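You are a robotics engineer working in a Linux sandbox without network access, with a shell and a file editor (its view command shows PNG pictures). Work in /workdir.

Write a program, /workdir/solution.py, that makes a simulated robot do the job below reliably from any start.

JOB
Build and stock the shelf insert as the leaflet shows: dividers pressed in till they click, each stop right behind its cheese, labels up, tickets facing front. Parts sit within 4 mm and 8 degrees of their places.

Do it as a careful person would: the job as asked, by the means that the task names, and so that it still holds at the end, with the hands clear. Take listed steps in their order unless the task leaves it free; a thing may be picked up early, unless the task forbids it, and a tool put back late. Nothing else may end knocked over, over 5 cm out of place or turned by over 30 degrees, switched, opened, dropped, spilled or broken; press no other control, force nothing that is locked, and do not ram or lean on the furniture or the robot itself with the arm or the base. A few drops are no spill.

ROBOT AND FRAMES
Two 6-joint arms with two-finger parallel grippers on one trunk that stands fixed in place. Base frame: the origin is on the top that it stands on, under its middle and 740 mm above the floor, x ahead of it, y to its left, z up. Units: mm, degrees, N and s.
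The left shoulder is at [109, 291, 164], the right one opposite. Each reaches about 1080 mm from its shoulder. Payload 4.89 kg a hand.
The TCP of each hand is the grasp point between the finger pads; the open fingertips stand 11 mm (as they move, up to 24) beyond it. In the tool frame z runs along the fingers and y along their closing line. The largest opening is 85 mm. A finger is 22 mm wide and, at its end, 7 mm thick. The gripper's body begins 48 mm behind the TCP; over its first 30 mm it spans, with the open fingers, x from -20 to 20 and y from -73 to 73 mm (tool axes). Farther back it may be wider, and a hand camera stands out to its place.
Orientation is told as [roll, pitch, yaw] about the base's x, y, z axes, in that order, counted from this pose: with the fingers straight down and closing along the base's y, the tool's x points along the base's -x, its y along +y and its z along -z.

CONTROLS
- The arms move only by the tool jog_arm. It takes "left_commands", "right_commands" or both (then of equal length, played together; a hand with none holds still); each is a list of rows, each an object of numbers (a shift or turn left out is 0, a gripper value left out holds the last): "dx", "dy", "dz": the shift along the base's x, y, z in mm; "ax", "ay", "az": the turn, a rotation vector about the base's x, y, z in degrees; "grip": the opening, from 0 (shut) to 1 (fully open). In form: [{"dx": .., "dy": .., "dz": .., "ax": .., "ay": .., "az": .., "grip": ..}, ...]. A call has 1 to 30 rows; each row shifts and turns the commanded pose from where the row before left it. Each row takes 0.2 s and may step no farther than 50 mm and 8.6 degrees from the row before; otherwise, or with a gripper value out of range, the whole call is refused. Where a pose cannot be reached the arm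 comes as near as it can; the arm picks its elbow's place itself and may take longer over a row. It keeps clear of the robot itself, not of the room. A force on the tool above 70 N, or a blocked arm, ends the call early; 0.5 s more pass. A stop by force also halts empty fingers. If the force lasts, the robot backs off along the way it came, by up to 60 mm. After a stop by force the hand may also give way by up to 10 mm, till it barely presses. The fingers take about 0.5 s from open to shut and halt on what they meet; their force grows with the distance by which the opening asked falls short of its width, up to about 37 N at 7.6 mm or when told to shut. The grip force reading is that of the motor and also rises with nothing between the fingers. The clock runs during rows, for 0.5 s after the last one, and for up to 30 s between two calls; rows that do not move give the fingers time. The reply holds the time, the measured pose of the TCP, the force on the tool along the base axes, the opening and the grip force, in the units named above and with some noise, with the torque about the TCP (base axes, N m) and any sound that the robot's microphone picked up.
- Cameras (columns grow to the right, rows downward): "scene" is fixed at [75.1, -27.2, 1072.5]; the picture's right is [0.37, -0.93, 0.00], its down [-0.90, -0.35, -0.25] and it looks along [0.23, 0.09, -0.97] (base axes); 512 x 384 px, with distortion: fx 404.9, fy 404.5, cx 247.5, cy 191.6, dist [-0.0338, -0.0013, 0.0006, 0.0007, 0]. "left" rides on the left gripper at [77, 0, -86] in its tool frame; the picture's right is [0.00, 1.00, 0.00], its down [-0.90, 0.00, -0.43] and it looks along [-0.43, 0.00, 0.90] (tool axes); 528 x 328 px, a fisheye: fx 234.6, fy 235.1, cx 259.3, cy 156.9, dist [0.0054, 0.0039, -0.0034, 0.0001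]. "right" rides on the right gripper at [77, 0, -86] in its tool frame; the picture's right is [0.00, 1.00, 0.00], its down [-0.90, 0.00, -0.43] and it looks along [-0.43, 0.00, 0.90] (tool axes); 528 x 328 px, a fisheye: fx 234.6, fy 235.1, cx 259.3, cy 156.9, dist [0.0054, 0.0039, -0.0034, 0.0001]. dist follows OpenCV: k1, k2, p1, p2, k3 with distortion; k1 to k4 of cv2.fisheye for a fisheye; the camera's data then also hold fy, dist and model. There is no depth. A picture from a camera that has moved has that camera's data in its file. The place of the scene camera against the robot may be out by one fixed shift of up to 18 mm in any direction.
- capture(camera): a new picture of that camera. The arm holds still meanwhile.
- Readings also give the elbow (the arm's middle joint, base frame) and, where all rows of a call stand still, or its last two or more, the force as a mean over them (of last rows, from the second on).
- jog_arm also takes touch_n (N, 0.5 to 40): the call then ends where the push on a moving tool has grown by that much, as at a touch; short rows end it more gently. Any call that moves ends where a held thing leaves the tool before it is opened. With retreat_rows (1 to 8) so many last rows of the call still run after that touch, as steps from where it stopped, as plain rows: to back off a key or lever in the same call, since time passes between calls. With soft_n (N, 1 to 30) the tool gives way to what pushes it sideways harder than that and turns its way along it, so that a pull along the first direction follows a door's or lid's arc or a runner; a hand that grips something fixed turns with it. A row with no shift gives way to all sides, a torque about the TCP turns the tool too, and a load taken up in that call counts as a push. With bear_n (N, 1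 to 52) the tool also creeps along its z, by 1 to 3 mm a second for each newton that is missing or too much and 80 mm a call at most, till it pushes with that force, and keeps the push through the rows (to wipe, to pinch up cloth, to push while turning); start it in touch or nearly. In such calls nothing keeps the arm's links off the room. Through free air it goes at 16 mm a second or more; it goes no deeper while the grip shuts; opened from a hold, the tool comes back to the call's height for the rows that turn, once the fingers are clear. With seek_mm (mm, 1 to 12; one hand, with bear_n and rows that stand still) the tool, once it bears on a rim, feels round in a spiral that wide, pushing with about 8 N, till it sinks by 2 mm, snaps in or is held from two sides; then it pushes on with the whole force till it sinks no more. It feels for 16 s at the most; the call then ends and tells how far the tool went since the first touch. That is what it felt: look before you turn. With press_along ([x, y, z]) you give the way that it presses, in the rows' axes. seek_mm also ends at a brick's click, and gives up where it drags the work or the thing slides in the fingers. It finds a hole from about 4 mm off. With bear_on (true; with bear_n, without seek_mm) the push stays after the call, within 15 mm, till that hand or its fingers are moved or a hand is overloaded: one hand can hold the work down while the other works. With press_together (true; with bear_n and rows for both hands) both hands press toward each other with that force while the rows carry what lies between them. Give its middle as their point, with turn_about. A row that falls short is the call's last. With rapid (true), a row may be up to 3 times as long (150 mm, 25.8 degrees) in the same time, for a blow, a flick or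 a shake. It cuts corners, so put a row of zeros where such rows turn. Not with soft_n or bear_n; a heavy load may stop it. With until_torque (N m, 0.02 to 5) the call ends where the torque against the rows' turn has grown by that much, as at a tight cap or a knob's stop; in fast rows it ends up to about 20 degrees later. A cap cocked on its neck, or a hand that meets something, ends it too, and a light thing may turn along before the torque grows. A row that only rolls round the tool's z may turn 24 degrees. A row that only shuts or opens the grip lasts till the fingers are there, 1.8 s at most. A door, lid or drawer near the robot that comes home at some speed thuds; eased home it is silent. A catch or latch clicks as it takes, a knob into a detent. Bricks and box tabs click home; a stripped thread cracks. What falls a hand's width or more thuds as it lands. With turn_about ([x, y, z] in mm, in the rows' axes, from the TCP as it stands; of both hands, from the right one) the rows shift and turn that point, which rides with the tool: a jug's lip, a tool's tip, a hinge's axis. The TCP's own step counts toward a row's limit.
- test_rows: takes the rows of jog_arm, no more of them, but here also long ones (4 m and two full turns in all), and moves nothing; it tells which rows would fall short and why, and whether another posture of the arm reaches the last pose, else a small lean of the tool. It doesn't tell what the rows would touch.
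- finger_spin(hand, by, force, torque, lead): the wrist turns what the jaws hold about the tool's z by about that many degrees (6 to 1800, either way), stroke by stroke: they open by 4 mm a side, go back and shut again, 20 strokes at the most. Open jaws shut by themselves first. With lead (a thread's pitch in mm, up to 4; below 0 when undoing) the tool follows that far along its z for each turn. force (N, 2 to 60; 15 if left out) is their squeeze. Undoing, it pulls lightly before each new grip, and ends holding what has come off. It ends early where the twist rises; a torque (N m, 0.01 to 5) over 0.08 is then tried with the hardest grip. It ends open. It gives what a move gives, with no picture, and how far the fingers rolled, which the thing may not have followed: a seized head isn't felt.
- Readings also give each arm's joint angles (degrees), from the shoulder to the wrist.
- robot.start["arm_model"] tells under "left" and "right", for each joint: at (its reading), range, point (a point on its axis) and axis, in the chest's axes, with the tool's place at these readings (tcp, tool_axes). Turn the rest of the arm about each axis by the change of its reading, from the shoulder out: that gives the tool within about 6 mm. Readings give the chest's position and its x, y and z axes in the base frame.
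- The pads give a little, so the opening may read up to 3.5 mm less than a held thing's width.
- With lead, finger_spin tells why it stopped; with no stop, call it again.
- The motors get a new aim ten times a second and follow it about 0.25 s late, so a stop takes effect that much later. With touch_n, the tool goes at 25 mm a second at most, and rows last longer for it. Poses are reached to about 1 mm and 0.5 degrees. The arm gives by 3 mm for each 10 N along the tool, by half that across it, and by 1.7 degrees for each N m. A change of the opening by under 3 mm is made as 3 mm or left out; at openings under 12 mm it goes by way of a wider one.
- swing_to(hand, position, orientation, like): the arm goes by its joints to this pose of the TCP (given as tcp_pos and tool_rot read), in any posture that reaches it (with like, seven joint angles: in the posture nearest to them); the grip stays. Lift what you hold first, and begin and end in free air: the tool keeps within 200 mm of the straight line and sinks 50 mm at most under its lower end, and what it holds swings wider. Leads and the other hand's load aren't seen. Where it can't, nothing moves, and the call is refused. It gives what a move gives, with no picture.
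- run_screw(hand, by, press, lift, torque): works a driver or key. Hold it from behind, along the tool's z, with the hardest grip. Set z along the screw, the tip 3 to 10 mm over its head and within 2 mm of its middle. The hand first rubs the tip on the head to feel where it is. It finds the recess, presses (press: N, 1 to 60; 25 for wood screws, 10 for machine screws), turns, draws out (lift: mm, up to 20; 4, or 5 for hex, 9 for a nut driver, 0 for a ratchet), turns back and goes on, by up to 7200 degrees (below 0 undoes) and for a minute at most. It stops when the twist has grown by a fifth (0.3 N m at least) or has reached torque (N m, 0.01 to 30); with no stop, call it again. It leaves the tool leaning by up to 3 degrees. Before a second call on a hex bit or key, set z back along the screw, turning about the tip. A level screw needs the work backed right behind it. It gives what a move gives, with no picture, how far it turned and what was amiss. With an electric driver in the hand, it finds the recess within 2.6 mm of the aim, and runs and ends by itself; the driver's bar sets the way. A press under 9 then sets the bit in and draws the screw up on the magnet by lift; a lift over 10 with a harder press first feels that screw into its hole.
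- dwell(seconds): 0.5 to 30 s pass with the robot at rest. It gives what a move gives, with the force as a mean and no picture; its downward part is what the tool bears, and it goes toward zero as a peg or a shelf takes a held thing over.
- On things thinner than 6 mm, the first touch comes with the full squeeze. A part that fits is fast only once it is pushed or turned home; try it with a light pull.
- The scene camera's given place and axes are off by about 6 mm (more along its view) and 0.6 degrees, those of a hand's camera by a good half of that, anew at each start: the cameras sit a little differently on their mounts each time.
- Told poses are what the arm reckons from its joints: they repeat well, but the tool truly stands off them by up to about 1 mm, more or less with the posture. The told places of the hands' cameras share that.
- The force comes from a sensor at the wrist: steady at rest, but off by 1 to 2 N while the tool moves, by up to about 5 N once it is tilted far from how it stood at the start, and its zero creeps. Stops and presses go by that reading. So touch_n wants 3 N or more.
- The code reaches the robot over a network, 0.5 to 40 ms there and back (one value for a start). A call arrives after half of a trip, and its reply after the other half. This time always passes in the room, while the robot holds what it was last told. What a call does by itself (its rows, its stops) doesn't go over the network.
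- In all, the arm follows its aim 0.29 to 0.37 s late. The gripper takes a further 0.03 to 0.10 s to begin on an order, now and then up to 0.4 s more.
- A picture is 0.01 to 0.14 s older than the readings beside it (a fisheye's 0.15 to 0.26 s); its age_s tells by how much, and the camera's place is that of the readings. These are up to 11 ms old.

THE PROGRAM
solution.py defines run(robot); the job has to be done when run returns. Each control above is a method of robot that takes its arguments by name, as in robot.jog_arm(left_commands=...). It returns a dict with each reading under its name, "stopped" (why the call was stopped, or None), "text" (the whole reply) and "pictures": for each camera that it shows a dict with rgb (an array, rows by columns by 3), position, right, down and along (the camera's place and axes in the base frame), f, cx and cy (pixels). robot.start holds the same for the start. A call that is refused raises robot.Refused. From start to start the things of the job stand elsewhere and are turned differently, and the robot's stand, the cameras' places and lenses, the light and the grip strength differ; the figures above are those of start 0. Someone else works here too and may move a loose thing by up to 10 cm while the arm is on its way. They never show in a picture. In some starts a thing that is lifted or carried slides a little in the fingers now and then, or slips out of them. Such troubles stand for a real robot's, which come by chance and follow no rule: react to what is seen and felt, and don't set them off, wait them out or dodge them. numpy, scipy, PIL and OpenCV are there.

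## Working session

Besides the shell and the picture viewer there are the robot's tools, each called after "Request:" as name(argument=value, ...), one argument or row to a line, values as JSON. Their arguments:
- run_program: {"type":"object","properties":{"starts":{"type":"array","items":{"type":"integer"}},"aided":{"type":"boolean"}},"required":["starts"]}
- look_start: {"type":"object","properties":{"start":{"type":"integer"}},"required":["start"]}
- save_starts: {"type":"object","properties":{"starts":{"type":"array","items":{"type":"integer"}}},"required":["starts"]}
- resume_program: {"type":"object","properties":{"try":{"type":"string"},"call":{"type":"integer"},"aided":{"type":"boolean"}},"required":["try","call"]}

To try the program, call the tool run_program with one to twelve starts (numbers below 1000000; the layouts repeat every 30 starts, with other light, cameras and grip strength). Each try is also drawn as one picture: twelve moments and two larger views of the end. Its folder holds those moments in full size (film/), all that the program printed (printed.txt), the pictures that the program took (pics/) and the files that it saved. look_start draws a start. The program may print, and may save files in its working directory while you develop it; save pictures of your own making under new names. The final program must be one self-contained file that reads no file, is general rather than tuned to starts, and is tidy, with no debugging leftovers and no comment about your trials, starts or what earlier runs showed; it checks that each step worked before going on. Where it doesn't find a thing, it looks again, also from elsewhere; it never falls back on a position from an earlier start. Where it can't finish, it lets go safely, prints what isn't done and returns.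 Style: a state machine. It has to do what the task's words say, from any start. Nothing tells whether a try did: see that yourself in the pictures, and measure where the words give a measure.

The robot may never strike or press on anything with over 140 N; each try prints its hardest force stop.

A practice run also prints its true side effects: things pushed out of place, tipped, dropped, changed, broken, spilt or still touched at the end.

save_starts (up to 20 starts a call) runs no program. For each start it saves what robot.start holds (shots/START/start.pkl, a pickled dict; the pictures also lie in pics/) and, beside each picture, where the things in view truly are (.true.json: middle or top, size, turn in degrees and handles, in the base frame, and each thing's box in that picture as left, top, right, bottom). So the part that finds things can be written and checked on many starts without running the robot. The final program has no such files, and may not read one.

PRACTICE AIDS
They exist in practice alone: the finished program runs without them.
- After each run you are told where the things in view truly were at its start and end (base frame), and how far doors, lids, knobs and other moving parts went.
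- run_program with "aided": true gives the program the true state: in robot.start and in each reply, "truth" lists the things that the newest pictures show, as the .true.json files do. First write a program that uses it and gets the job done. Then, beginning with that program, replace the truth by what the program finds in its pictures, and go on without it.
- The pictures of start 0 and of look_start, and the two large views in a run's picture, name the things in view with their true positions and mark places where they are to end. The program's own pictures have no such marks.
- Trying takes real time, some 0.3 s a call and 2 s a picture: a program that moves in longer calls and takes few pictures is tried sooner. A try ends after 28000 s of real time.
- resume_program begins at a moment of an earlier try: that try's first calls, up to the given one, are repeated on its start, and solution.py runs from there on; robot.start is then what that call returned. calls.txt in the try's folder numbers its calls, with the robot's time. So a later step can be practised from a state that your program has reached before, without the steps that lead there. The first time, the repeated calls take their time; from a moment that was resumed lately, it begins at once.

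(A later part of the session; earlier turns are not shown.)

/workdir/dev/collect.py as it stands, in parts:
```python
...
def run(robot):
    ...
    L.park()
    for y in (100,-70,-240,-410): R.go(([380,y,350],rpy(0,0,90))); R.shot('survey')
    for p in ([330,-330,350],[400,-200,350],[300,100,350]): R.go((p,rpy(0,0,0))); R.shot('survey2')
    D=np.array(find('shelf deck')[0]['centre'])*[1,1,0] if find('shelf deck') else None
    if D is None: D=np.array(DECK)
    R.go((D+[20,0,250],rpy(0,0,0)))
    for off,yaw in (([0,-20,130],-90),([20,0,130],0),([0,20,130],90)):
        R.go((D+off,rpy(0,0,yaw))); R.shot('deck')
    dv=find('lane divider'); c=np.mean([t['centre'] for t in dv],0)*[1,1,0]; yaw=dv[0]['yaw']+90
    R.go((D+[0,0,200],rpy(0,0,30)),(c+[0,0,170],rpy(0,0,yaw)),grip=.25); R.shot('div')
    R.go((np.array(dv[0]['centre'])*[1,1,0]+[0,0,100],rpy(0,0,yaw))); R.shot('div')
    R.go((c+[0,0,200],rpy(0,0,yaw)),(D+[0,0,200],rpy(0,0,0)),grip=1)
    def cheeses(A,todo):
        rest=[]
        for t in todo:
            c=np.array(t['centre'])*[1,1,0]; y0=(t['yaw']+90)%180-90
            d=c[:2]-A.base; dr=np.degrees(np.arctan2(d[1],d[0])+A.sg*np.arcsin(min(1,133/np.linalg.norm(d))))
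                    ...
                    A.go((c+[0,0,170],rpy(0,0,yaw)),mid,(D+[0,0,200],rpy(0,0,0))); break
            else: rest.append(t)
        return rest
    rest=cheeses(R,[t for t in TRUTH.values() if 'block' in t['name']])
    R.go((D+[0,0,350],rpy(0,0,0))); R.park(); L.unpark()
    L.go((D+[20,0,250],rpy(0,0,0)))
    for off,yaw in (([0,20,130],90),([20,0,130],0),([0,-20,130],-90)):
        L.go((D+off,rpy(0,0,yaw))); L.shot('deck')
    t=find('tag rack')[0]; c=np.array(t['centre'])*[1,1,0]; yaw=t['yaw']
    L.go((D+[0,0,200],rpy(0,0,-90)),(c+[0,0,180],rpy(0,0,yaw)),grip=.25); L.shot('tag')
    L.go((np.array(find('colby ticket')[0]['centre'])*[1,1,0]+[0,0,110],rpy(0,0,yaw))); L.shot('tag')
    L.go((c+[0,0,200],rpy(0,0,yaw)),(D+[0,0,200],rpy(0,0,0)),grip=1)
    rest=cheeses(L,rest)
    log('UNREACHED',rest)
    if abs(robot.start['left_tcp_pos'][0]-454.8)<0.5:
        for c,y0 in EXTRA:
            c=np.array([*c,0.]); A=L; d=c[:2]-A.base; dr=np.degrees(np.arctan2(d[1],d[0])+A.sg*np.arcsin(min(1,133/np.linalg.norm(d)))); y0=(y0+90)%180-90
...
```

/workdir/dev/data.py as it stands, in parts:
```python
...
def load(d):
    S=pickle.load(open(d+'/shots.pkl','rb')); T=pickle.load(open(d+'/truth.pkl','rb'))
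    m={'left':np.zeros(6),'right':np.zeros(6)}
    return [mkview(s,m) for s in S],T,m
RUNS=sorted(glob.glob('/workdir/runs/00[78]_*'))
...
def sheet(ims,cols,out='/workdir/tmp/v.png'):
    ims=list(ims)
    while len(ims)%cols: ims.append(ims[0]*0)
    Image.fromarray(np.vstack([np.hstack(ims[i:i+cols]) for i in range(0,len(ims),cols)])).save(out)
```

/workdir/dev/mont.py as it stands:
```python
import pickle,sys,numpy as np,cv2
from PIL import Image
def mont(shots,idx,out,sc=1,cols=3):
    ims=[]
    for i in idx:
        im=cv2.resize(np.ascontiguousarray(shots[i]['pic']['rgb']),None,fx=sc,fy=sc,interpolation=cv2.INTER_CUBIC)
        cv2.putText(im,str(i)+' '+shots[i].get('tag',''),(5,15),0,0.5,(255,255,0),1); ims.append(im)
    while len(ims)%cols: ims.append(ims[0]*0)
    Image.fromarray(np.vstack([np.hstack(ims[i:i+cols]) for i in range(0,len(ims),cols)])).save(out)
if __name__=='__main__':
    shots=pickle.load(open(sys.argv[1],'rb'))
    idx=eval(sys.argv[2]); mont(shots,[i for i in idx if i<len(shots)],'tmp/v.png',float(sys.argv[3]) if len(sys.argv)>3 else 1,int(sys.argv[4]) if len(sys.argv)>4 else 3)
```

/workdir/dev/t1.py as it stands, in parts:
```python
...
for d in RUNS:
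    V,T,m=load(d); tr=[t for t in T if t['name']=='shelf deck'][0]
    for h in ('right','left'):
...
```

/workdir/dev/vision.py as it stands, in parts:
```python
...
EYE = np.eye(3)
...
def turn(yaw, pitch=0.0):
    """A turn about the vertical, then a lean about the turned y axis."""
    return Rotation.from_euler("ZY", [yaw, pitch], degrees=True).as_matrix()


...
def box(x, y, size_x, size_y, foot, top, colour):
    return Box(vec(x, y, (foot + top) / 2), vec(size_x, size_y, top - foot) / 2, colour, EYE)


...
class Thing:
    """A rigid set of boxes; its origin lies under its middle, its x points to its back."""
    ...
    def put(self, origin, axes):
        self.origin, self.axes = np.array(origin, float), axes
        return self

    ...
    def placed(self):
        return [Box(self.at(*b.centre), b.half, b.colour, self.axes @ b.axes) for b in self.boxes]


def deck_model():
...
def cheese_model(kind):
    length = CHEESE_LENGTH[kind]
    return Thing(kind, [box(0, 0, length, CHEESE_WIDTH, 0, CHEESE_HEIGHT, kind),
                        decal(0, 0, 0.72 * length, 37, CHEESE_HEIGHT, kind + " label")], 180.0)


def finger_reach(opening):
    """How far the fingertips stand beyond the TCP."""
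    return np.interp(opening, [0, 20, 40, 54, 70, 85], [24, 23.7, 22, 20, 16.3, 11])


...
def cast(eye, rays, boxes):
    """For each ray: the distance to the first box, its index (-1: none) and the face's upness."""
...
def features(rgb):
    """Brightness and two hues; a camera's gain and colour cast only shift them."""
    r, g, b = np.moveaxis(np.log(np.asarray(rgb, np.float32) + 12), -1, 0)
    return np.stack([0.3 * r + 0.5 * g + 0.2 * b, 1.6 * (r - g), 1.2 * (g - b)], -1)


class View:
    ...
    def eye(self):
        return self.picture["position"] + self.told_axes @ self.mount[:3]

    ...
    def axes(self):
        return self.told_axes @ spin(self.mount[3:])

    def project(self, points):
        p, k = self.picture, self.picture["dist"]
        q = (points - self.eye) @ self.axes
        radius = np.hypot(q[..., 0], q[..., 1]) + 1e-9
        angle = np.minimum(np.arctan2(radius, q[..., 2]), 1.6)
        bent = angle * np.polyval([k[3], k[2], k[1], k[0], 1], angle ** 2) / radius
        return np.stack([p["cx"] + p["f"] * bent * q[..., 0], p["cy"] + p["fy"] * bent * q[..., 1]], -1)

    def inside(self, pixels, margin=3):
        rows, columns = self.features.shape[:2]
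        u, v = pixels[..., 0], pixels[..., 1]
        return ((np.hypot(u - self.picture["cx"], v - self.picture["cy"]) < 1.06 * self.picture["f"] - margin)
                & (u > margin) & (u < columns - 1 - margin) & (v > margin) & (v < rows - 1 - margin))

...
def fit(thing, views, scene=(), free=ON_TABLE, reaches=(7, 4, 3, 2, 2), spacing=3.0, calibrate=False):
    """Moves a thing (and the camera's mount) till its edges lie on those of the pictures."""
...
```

View /workdir/tmp/v.png

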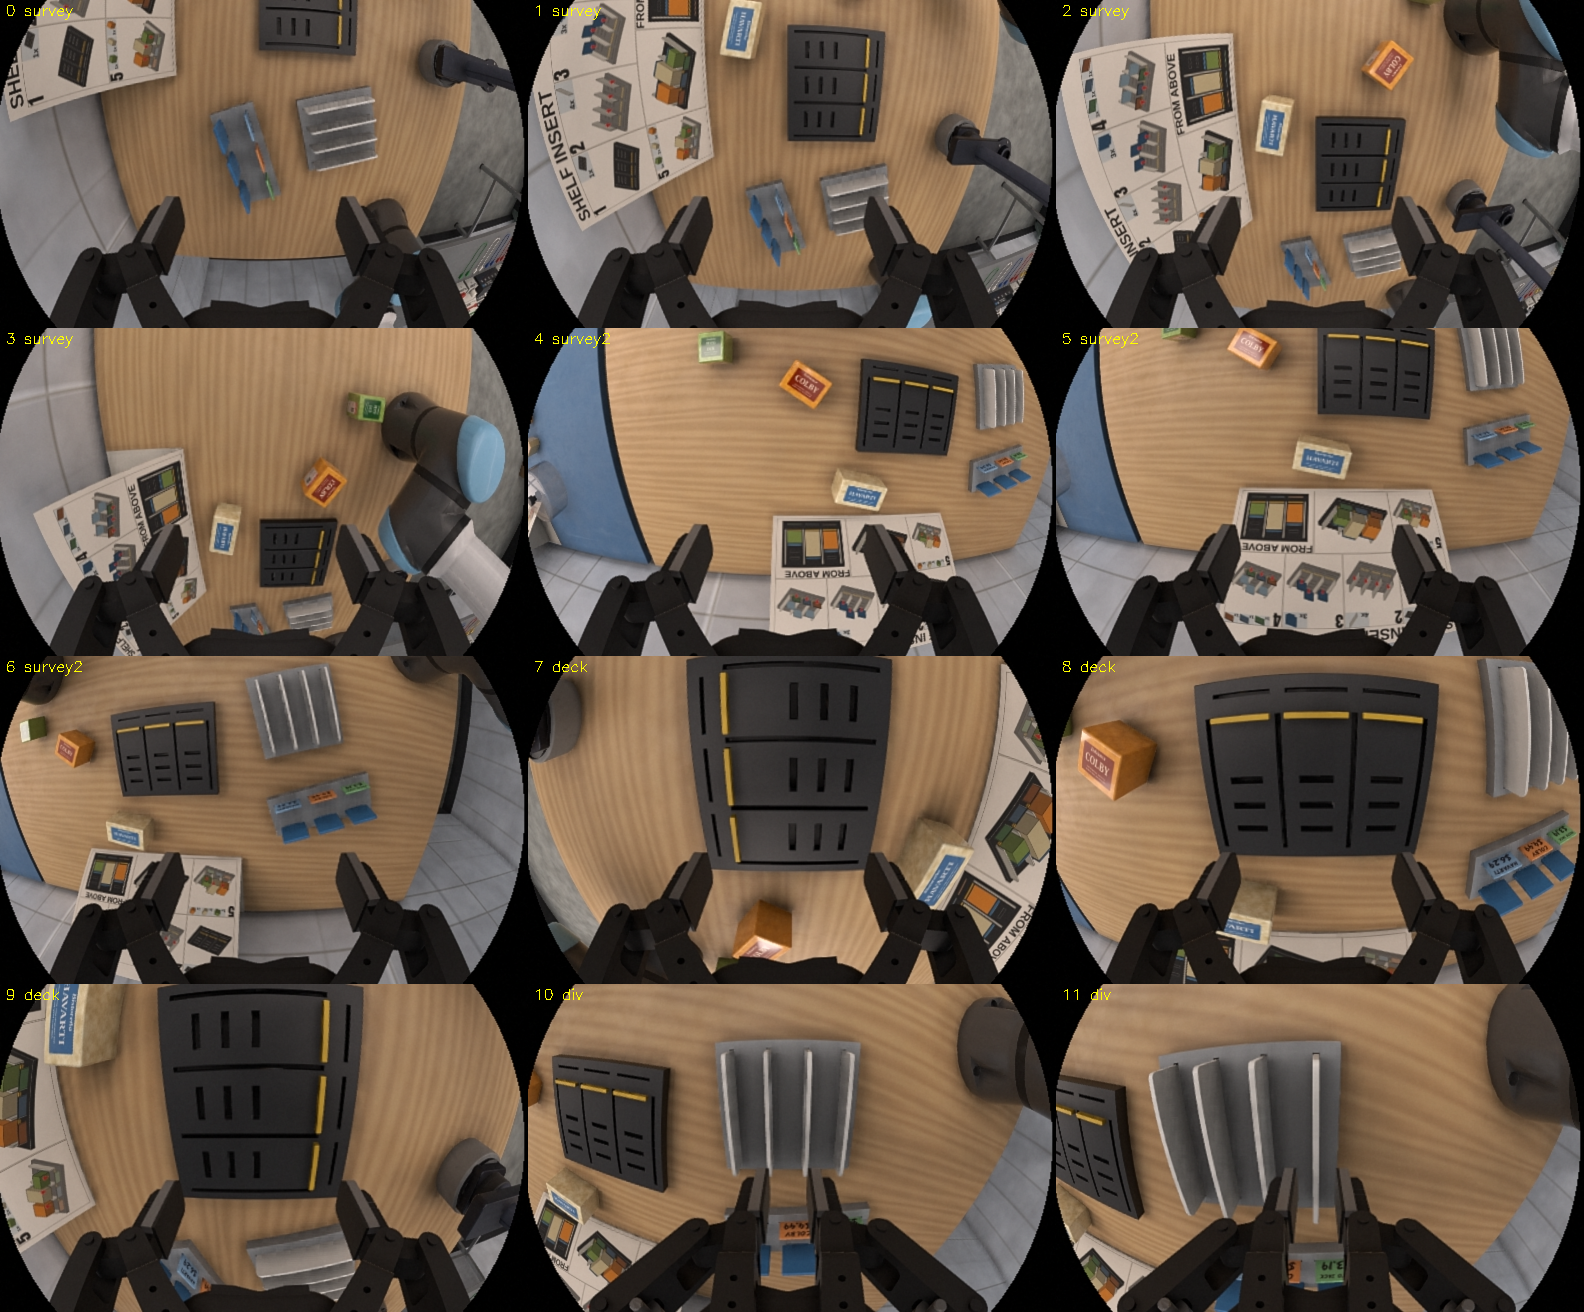

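```bash
cd /workdir/dev && cat > t2.py <<'E'
from data import *
import time
np.set_printoptions(precision=2,suppress=True,linewidth=200)
for d in RUNS:
    V,T,m=load(d); tr=[t for t in T if t['name']=='shelf deck'][0]
    for h,tags in (('right',('deck','survey','survey2')),('right',('deck','survey')),('right',('deck','div')),('left',('deck','tag'))):
        m[h][:]=0
        t0=time.time(); vs=[v for v in V if v.tag in tags and v.hand==h]
        D=deck_model().put([*tr['centre'][:2],0],EYE)
        r=fit(D,vs,reaches=(12,8,5,3,2,2),calibrate=True); o=D.origin.copy(); ax=D.axes
        print(d[-7:],h,tags[-1],'%.2f'%r.share,r.count,o[:2]-tr['centre'][:2],'%.2f'%D.yaw,m[h],'%.1fs'%(time.time()-t0))
E
python3 t2.py
```

```text
start13 right survey2 0.82 11419 [ 0.15 -0.16] -0.02 [-0.42 -1.23 -2.7  -0.6   0.25  0.15] 1.2s
start13 right survey 0.79 7590 [ 0.02 -0.14] -0.08 [-0.9  -1.29 -2.83 -0.61  0.32  0.23] 0.8s
start13 right div 0.74 5298 [ 0.   -0.17] -0.14 [-1.65 -0.83 -2.62 -0.49  0.5   0.33] 0.5s
start13 left tag 0.73 3635 [ 0.82 -0.12] -0.12 [ 1.78  3.44 -1.91 -0.11  0.09 -0.13] 0.5s
start18 right survey2 0.81 11523 [0.12 0.17] 0.03 [-3.03 -4.42 -2.55 -0.18  0.3  -0.08] 1.2s
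start18 right survey 0.80 7698 [0.08 0.12] -0.02 [-3.29 -4.29 -2.67 -0.15  0.33 -0.03] 0.8s
start18 right div 0.76 5229 [ 0.14 -0.15] -0.24 [-3.17 -2.94 -2.23  0.17  0.26  0.21] 0.5s
start18 left tag 0.75 4104 [-0.88 -0.47] -0.13 [-0.52 -0.33 -8.81  0.14  0.06  0.06] 0.5s
start22 right survey2 0.76 11124 [-0.31 -0.07] -0.03 [-1.89  1.13  0.68 -0.39 -0.02 -0.2 ] 1.2s
start22 right survey 0.72 7298 [-0.32 -0.03] -0.11 [-1.81  1.1   0.44 -0.4  -0.05 -0.15] 0.8s
start22 right div 0.65 5243 [-0.25 -0.31] -0.41 [-2.58  2.62  0.98 -0.04  0.09  0.17] 0.6s
start22 left tag 0.78 3791 [0.46 1.  ] 0.17 [-3.97  1.67 -3.15  0.11  0.19 -0.68] 0.5s
_start0 right survey2 0.84 10914 [0.66 0.14] 0.09 [ 0.92 -0.95 -2.37 -0.06 -0.19 -0.07] 1.1s
_start0 right survey 0.82 7438 [0.42 0.02] 0.02 [ 0.17 -0.88 -2.5  -0.03 -0.05  0.03] 0.8s
_start0 right div 0.81 5197 [ 0.47 -0.07] -0.12 [ 0.9  -0.65 -2.39  0.02 -0.21  0.1 ] 0.6s
_start0 left tag 0.73 3189 [0.81 0.31] -0.04 [-0.07  3.01  3.98  0.03  0.14 -0.1 ] 0.5s
_start1 right survey2 0.77 10754 [-0.19 -0.05] -0.01 [-2.77 -0.49  1.4   0.15 -0.01 -0.1 ] 1.1s
_start1 right survey 0.74 7343 [-0.12 -0.01] -0.08 [-2.53 -0.42  1.16  0.17 -0.07 -0.07] 0.8s
_start1 right div 0.68 4593 [-0.03 -0.14] -0.24 [-3.57  0.7   1.48  0.42  0.15  0.15] 0.5s
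_start1 left tag 0.72 3387 [0.14 0.02] -0.27 [ 2.18  0.63 -1.1  -0.32  0.23 -0.13] 0.5s
start11 right survey2 0.84 10810 [-0.08  0.61] 0.09 [ 1.01 -4.57  5.44 -0.2   0.34  0.13] 1.1s
start11 right survey 0.82 7045 [-0.09  0.59] 0.04 [ 0.93 -4.58  5.52 -0.19  0.34  0.18] 0.8s
start11 right div 0.84 5208 [-0.   0.4] -0.07 [ 1.27 -4.39  5.81 -0.16  0.25  0.23] 0.6s
start11 left tag 0.78 3232 [0.24 1.06] -0.57 [-0.21  3.03 -4.64 -0.02 -0.33  0.8 ] 0.5s
start19 right survey2 0.86 11028 [ 0.08 -0.54] -0.01 [-2.96 -0.04  3.72 -0.45 -0.29 -0.12] 1.1s
start19 right survey 0.85 7576 [ 0.04 -0.44] -0.05 [-2.85 -0.15  3.66 -0.49 -0.31 -0.14] 0.8s
start19 right div 0.85 5183 [ 0.21 -0.5 ] -0.09 [-2.87  0.67  4.14 -0.27 -0.29 -0.07] 0.6s
start19 left tag 0.66 3410 [-0.72  0.23] -0.24 [ 1.9   2.05 -8.51  0.46 -0.16  0.25] 0.5s
start26 right survey2 0.78 10863 [-0.26  0.24] -0.02 [-0.99  1.23 -3.39  0.31  0.2  -0.42] 1.1s
start26 right survey 0.75 7107 [-0.22  0.11] -0.06 [-1.09  1.53 -3.54  0.37  0.21 -0.38] 0.8s
start26 right div 0.75 5314 [-0.14 -0.22] -0.16 [-0.77  2.5  -2.97  0.56  0.14 -0.33] 0.5s
start26 left tag 0.79 3492 [0.04 0.3 ] -0.12 [-0.88 -0.11 -5.05 -0.01  0.1  -0.27] 0.4s
start29 right survey2 0.83 11108 [0.14 0.09] -0.06 [ 3.3  -0.4  -4.06 -0.19 -0.21 -0.15] 1.1s
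start29 right survey 0.82 7575 [0.12 0.12] -0.10 [ 3.19 -0.33 -4.21 -0.17 -0.19 -0.13] 0.8s
start29 right div 0.77 4478 [0.2  0.04] -0.09 [ 2.83  0.81 -3.96  0.09 -0.11 -0.08] 0.5s
start29 left tag 0.75 4653 [ 0.46 -0.15] 0.05 [-1.46 -0.41 -1.41 -0.11  0.06 -0.07] 0.5s
_start5 right survey2 0.77 11207 [0.08 0.35] -0.07 [ 3.13 -2.45 -0.42  0.14  0.01 -0.03] 1.1s
_start5 right survey 0.74 7442 [0.07 0.22] -0.15 [ 3.09 -2.46 -0.59  0.15  0.    0.01] 0.8s
_start5 right div 0.65 4521 [0.13 0.21] 0.11 [ 2.07 -1.65 -0.43  0.32  0.29 -0.19] 0.5s
_start5 left tag 0.68 3457 [0.14 0.55] 0.17 [-4.3   3.28 -4.25  0.37  0.57  0.08] 0.5s
_start8 right survey2 0.87 10883 [-0.34 -0.74] 0.02 [-1.28  3.74  4.89 -0.23 -0.01 -0.2 ] 1.1s
_start8 right survey 0.86 7357 [-0.34 -0.61] -0.00 [-0.95  3.61  4.72 -0.27 -0.06 -0.24] 0.7s
_start8 right div 0.85 4961 [-0.28 -0.68] -0.13 [-1.64  3.99  4.97 -0.17  0.09 -0.06] 0.5s
_start8 left tag 0.73 3559 [-0.05 -0.97] -0.07 [ 0.18 -0.95  2.81 -0.07  0.41 -0.13] 0.5s
_start9 right survey2 0.80 9729 [ 0.19 -0.75] -0.12 [ 2.6   1.17  5.64 -0.62  0.22  0.21] 1.0s
_start9 right survey 0.79 6727 [ 0.34 -0.49] -0.04 [ 3.3   0.99  5.52 -0.69  0.11  0.09] 0.7s
_start9 right div 0.70 4847 [ 0.4 -0.6] 0.00 [ 2.74  1.33  5.74 -0.61  0.27  0.03] 0.5s
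_start9 left tag 0.76 3315 [-0.  -0.5] -0.15 [-5.2   0.63  3.41  0.05  0.39  0.14] 0.4s
```

```bash
cd /workdir && python3 - <<'E'
import pickle,glob,sys,numpy as np,cv2
sys.path.insert(0,'dev')
from mont import mont
S=[]
for d in sorted(glob.glob('runs/00[78]_*')):
    s=pickle.load(open(d+'/shots.pkl','rb'))
    x=[q for q in s if q['tag']=='tag'][0]; x['tag']=d[-7:]; S.append(x)
S.append([q for q in s if q['tag']=='tag'][0])
mont(S,range(12),'tmp/v.png',1,3)
E
```

```text
(no output)
```

View /workdir/tmp/v.png

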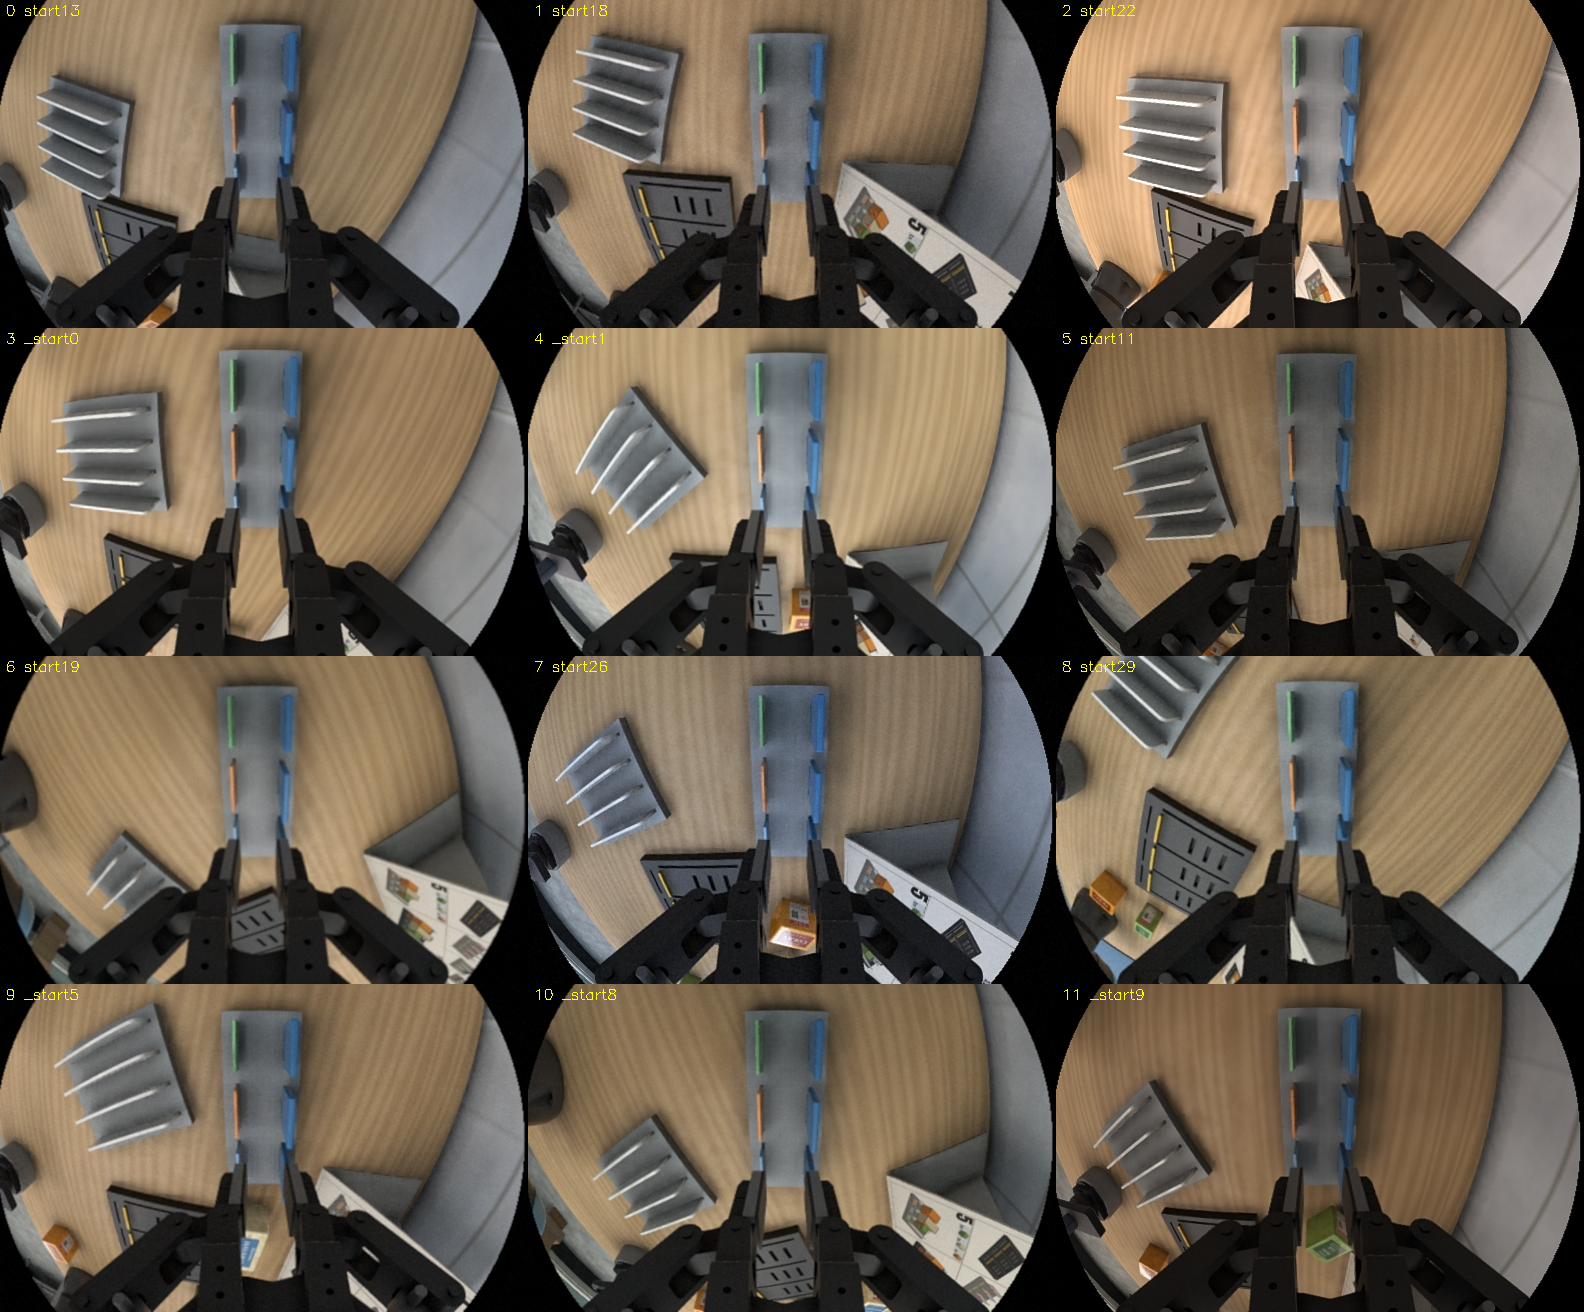

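```bash
cd /workdir/dev && python3 - <<'E'
s=open('vision.py').read()
s=s.replace('''def finger_reach(opening):''','''def divider_model():
    return Thing("divider", [box(0, 0, 130, 4, 0, 46, "divider")], 180.0)


def stop_model():
    return Thing("stop", [box(0, 0, 50, 6, 12, 68, "stop"), box(0, 0, 30, 6, 0, 12, "stop")], 180.0)


def ticket_model(kind):
    return Thing(kind + " ticket", [box(0, 0, 50, 3, 0, 42, kind + " ticket")])


def divider_rack_model():
    return Thing("divider rack", [box(0, 0, 150, 150, 0, 16, "rack")], 180.0)


def tag_rack_model():
    return Thing("tag rack", [box(0, 0, 84, 210, 0, 17, "rack")])


def finger_reach(opening):''')
open('vision.py','w').write(s)
E
cat > t3.py <<'E'
from data import *
import collections
np.set_printoptions(precision=2,suppress=True,linewidth=200)
def world(T):
    W=[]
    for t in T:
        n=t['name']; c=np.array(t['centre']); y=t['yaw']
        if n=='shelf deck': W.append(deck_model().put([*c[:2],0],EYE))
        elif n=='divider rack': W.append(divider_rack_model().put([*c[:2],0],turn(y+90)))
        elif n=='tag rack': W.append(tag_rack_model().put([*c[:2],0],turn(y+90)))
        elif n=='lane divider': W.append(divider_model().put([*c[:2],6],turn(y+90)))
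        elif n=='lane stop': W.append(stop_model().put([*c[:2],6],turn(y)))
        elif 'ticket' in n: W.append(ticket_model(n.split()[0]).put([*c[:2],6],turn(y)))
        elif 'block' in n: W.append(cheese_model(n.split()[0]).put([*c[:2],0],turn(y)))
    return W
def calibrated(d):
    V,T,m=load(d); W=world(T); D=[w for w in W if w.name=='deck'][0]
    fit(D,[v for v in V if v.hand=='left' and v.tag in('deck','tag')],reaches=(12,8,5,3,2,2),calibrate=True)
    fit(D,[v for v in V if v.hand=='right' and v.tag in('deck','survey','survey2')],reaches=(12,8,5,3,2,2),calibrate=True)
    return V,W
def rays(v,px):
    p=v.picture; x=(px[:,0]-p['cx'])/p['f']; y=(px[:,1]-p['cy'])/p['fy']; r=np.hypot(x,y)+1e-9; a=r.copy(); k=p['dist']
    for _ in range(5): a=r/np.polyval([k[3],k[2],k[1],k[0],1],a**2)
    return np.c_[np.sin(a)*x/r,np.sin(a)*y/r,np.cos(a)]@v.axes.T
if __name__=='__main__':
  ST=collections.defaultdict(list)
  for d in RUNS:
    V,W=calibrated(d); B=[b for w in W for b in w.placed()]
    out=[]
    for v in V:
        px=np.stack(np.meshgrid(np.arange(528),np.arange(328)),-1).reshape(-1,2).astype(float)
        R=rays(v,px); dep,idx,up=cast(v.eye,R,B+v.gripper)
        names=[b.colour for b in B]+[None]*len(v.gripper)+['wood']
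        P=v.eye+R*(-v.eye[2]/R[:,2])[:,None]
        ok=v.inside(px)&((idx>=0)|((R[:,2]<0)&(P[:,0]>100)&(P[:,0]<500)&(abs(P[:,1]+50)<450)))
        lab=(idx*2+(up>.5)).reshape(328,528).astype(np.float32)
        ok&=(cv2.erode(lab,np.ones((3,3)))==cv2.dilate(lab,np.ones((3,3)))).ravel()
        F=v.features.reshape(-1,3); wood=np.median(F[ok&(idx<0)],0)
        out.append((v.hand[0],wood))
        for i in set(idx[ok]):
            for u in (0,1):
                s=ok&(idx==i)&((up>.5)==u)
                if s.sum()>12 and names[i]: ST[names[i],u].append(np.median(F[s],0)-wood)
    for h in 'rl':
        w=np.array([o[1] for o in out if o[0]==h]); print(d[-7:],h,w.mean(0),w.std(0))
  for k in sorted(ST):
    a=np.array(ST[k]); print(k,len(a),np.median(a,0),'5%',np.percentile(a,5,0),'95%',np.percentile(a,95,0))
E
time python3 t3.py
```

```text
start13 r [5.06 0.24 0.27] [0.06 0.01 0.01]
start13 l [4.98 0.23 0.27] [0.08 0.01 0.02]
start18 r [4.88 0.28 0.27] [0.03 0.01 0.01]
start18 l [4.96 0.27 0.29] [0.07 0.01 0.01]
start22 r [4.98 0.27 0.35] [0.06 0.01 0.01]
start22 l [5.14 0.35 0.34] [0.05 0.01 0.02]
_start0 r [4.86 0.37 0.36] [0.04 0.01 0.01]
_start0 l [4.96 0.28 0.33] [0.02 0.01 0.01]
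_start1 r [5.06 0.21 0.31] [0.07 0.   0.01]
_start1 l [5.1  0.22 0.3 ] [0.02 0.01 0.01]
start11 r [4.85 0.29 0.34] [0.03 0.   0.01]
start11 l [4.84 0.31 0.36] [0.04 0.01 0.01]
start19 r [4.99 0.27 0.37] [0.06 0.   0.01]
start19 l [4.93 0.27 0.34] [0.1  0.01 0.01]
start26 r [4.8  0.35 0.28] [0.06 0.01 0.01]
start26 l [4.94 0.17 0.19] [0.06 0.01 0.01]
start29 r [4.97 0.28 0.35] [0.07 0.01 0.01]
start29 l [4.96 0.23 0.32] [0.06 0.01 0.02]
_start5 r [4.97 0.24 0.33] [0.06 0.01 0.01]
_start5 l [4.97 0.26 0.3 ] [0.04 0.01 0.02]
_start8 r [4.8  0.28 0.34] [0.05 0.01 0.01]
_start8 l [4.85 0.27 0.34] [0.04 0.01 0.01]
_start9 r [4.75 0.37 0.36] [0.06 0.01 0.01]
_start9 l [4.7  0.36 0.36] [0.05 0.01 0.02]
('colby', 0) 147 [-0.41  0.33  0.45] 5% [-0.66  0.19  0.15] 95% [-0.06  0.45  0.83]
('colby', 1) 124 [0.09 0.23 0.43] 5% [-0.18  0.07  0.05] 95% [0.28 0.29 0.63]
('colby label', 1) 115 [-0.26  0.48 -0.13] 5% [-0.65 -0.06 -0.27] 95% [0.25 0.75 0.12]
('colby ticket', 0) 109 [-0.43  0.36  0.16] 5% [-0.71  0.06 -0.13] 95% [-0.3   0.41  0.23]
('colby ticket', 1) 24 [0.04 0.21 0.04] 5% [-0.1   0.14 -0.03] 95% [0.18 0.28 0.14]
('deck', 0) 128 [-1.2  -0.03 -0.07] 5% [-1.52 -0.08 -0.16] 95% [-0.85 -0.   -0.02]
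('deck', 1) 261 [-0.78 -0.3  -0.34] 5% [-0.94 -0.32 -0.37] 95% [-0.36 -0.25 -0.29]
('divider', 0) 595 [-0.18 -0.28 -0.3 ] 5% [-0.43 -0.3  -0.32] 95% [ 0.15 -0.24 -0.27]
('divider', 1) 193 [ 0.34 -0.28 -0.31] 5% [ 0.19 -0.3  -0.32] 95% [ 0.49 -0.25 -0.26]
('havarti', 0) 168 [-0.14 -0.05  0.01] 5% [-0.37 -0.1  -0.07] 95% [0.16 0.01 0.07]
('havarti', 1) 150 [ 0.4  -0.2  -0.12] 5% [ 0.26 -0.23 -0.2 ] 95% [ 0.51 -0.18 -0.09]
('havarti label', 1) 140 [-0.06 -0.68 -0.57] 5% [-0.28 -0.78 -0.64] 95% [ 0.29 -0.42 -0.44]
('havarti ticket', 0) 133 [-0.38 -0.58 -0.52] 5% [-0.67 -0.61 -0.54] 95% [-0.17 -0.47 -0.46]
('havarti ticket', 1) 18 [ 0.17 -0.55 -0.47] 5% [ 0.02 -0.67 -0.52] 95% [ 0.25 -0.5  -0.44]
('lip', 0) 125 [-0.71  0.03  0.65] 5% [-1.08 -0.03  0.38] 95% [-0.52  0.06  0.89]
('lip', 1) 274 [ 0.08 -0.01  0.56] 5% [-0.03 -0.03  0.4 ] 95% [0.21 0.01 0.72]
('pesto', 0) 153 [-0.39 -0.25  0.33] 5% [-0.62 -0.39  0.11] 95% [-0.12 -0.09  0.44]
('pesto', 1) 129 [ 0.06 -0.45  0.21] 5% [-0.05 -0.51  0.03] 95% [ 0.25 -0.38  0.29]
('pesto label', 1) 128 [-0.24 -0.65 -0.04] 5% [-0.45 -0.76 -0.21] 95% [ 0.27 -0.37  0.11]
('pesto ticket', 0) 87 [-0.39 -0.7   0.04] 5% [-0.68 -0.73 -0.1 ] 95% [-0.27 -0.59  0.08]
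('pesto ticket', 1) 24 [-0.05 -0.73  0.01] 5% [-0.29 -0.79 -0.03] 95% [ 0.11 -0.64  0.06]
('rack', 0) 308 [-0.46 -0.2  -0.26] 5% [-0.8  -0.23 -0.29] 95% [-0.32 -0.13 -0.18]
('rack', 1) 388 [-0.19 -0.32 -0.34] 5% [-0.47 -0.36 -0.38] 95% [-0.05 -0.29 -0.31]
('slot', 1) 2449 [-1.58 -0.29 -0.35] 5% [-2.02 -0.33 -0.38] 95% [-1.04 -0.25 -0.31]
('stop', 0) 349 [-0.55 -0.87 -0.65] 5% [-0.84 -1.07 -0.7 ] 95% [-0.35 -0.64 -0.55]
('stop', 1) 100 [-0.29 -0.93 -0.66] 5% [-0.51 -1.04 -0.69] 95% [-0.16 -0.73 -0.61]
('wood', 1) 268 [0. 0. 0.] 5% [0. 0. 0.] 95% [0. 0. 0.]
real	4m3.188s
user	7m44.227s
sys	0m0.999s
```

```bash
cd /workdir/dev && cat > t4.py <<'E'
from t3 import *
ims=[]
for d in RUNS[3:4]+RUNS[0:1]:
    V,T,m=load(d); W=world(T); D=[w for w in W if w.name=='deck'][0]
    fit(D,[v for v in V if v.hand=='right' and v.tag in('deck','survey','survey2')],reaches=(12,8,5,3,2,2),calibrate=True)
    t=[t for t in T if 'leaflet' in t['name']][0]; print(t)
    A=turn(t['yaw']+90); o=np.array([*t['centre'][:2],0])+A@vec(-96,0,0)
    lean=np.radians(63); upv=A@vec(np.cos(lean),0,np.sin(lean)); rt=A@vec(0,-1,0)
    u,w=np.meshgrid(np.arange(-230,230,1.),np.arange(310,-20,-1.))
    P=o+u[...,None]*rt+w[...,None]*upv
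    for v in [V[i] for i in (1,2,5)]:
        px=v.project(P).astype(np.float32); ims.append(cv2.remap(np.ascontiguousarray(v.picture['rgb']),px[...,0],px[...,1],cv2.INTER_CUBIC))
sheet(ims,3)
E
python3 t4.py
```

```text
{'name': 'shelf insert leaflet', 'centre': [632.0, -154.0, 133.0], 'size': [420.0, 193.0, 265.0], 'yaw': -91.0, 'tilt': 0, 'foot_top_z': [0.0, 265.0]}
{'name': 'shelf insert leaflet', 'centre': [573.0, -148.0, 133.0], 'size': [420.0, 193.0, 265.0], 'yaw': -91.0, 'tilt': 0, 'foot_top_z': [0.0, 265.0]}
```

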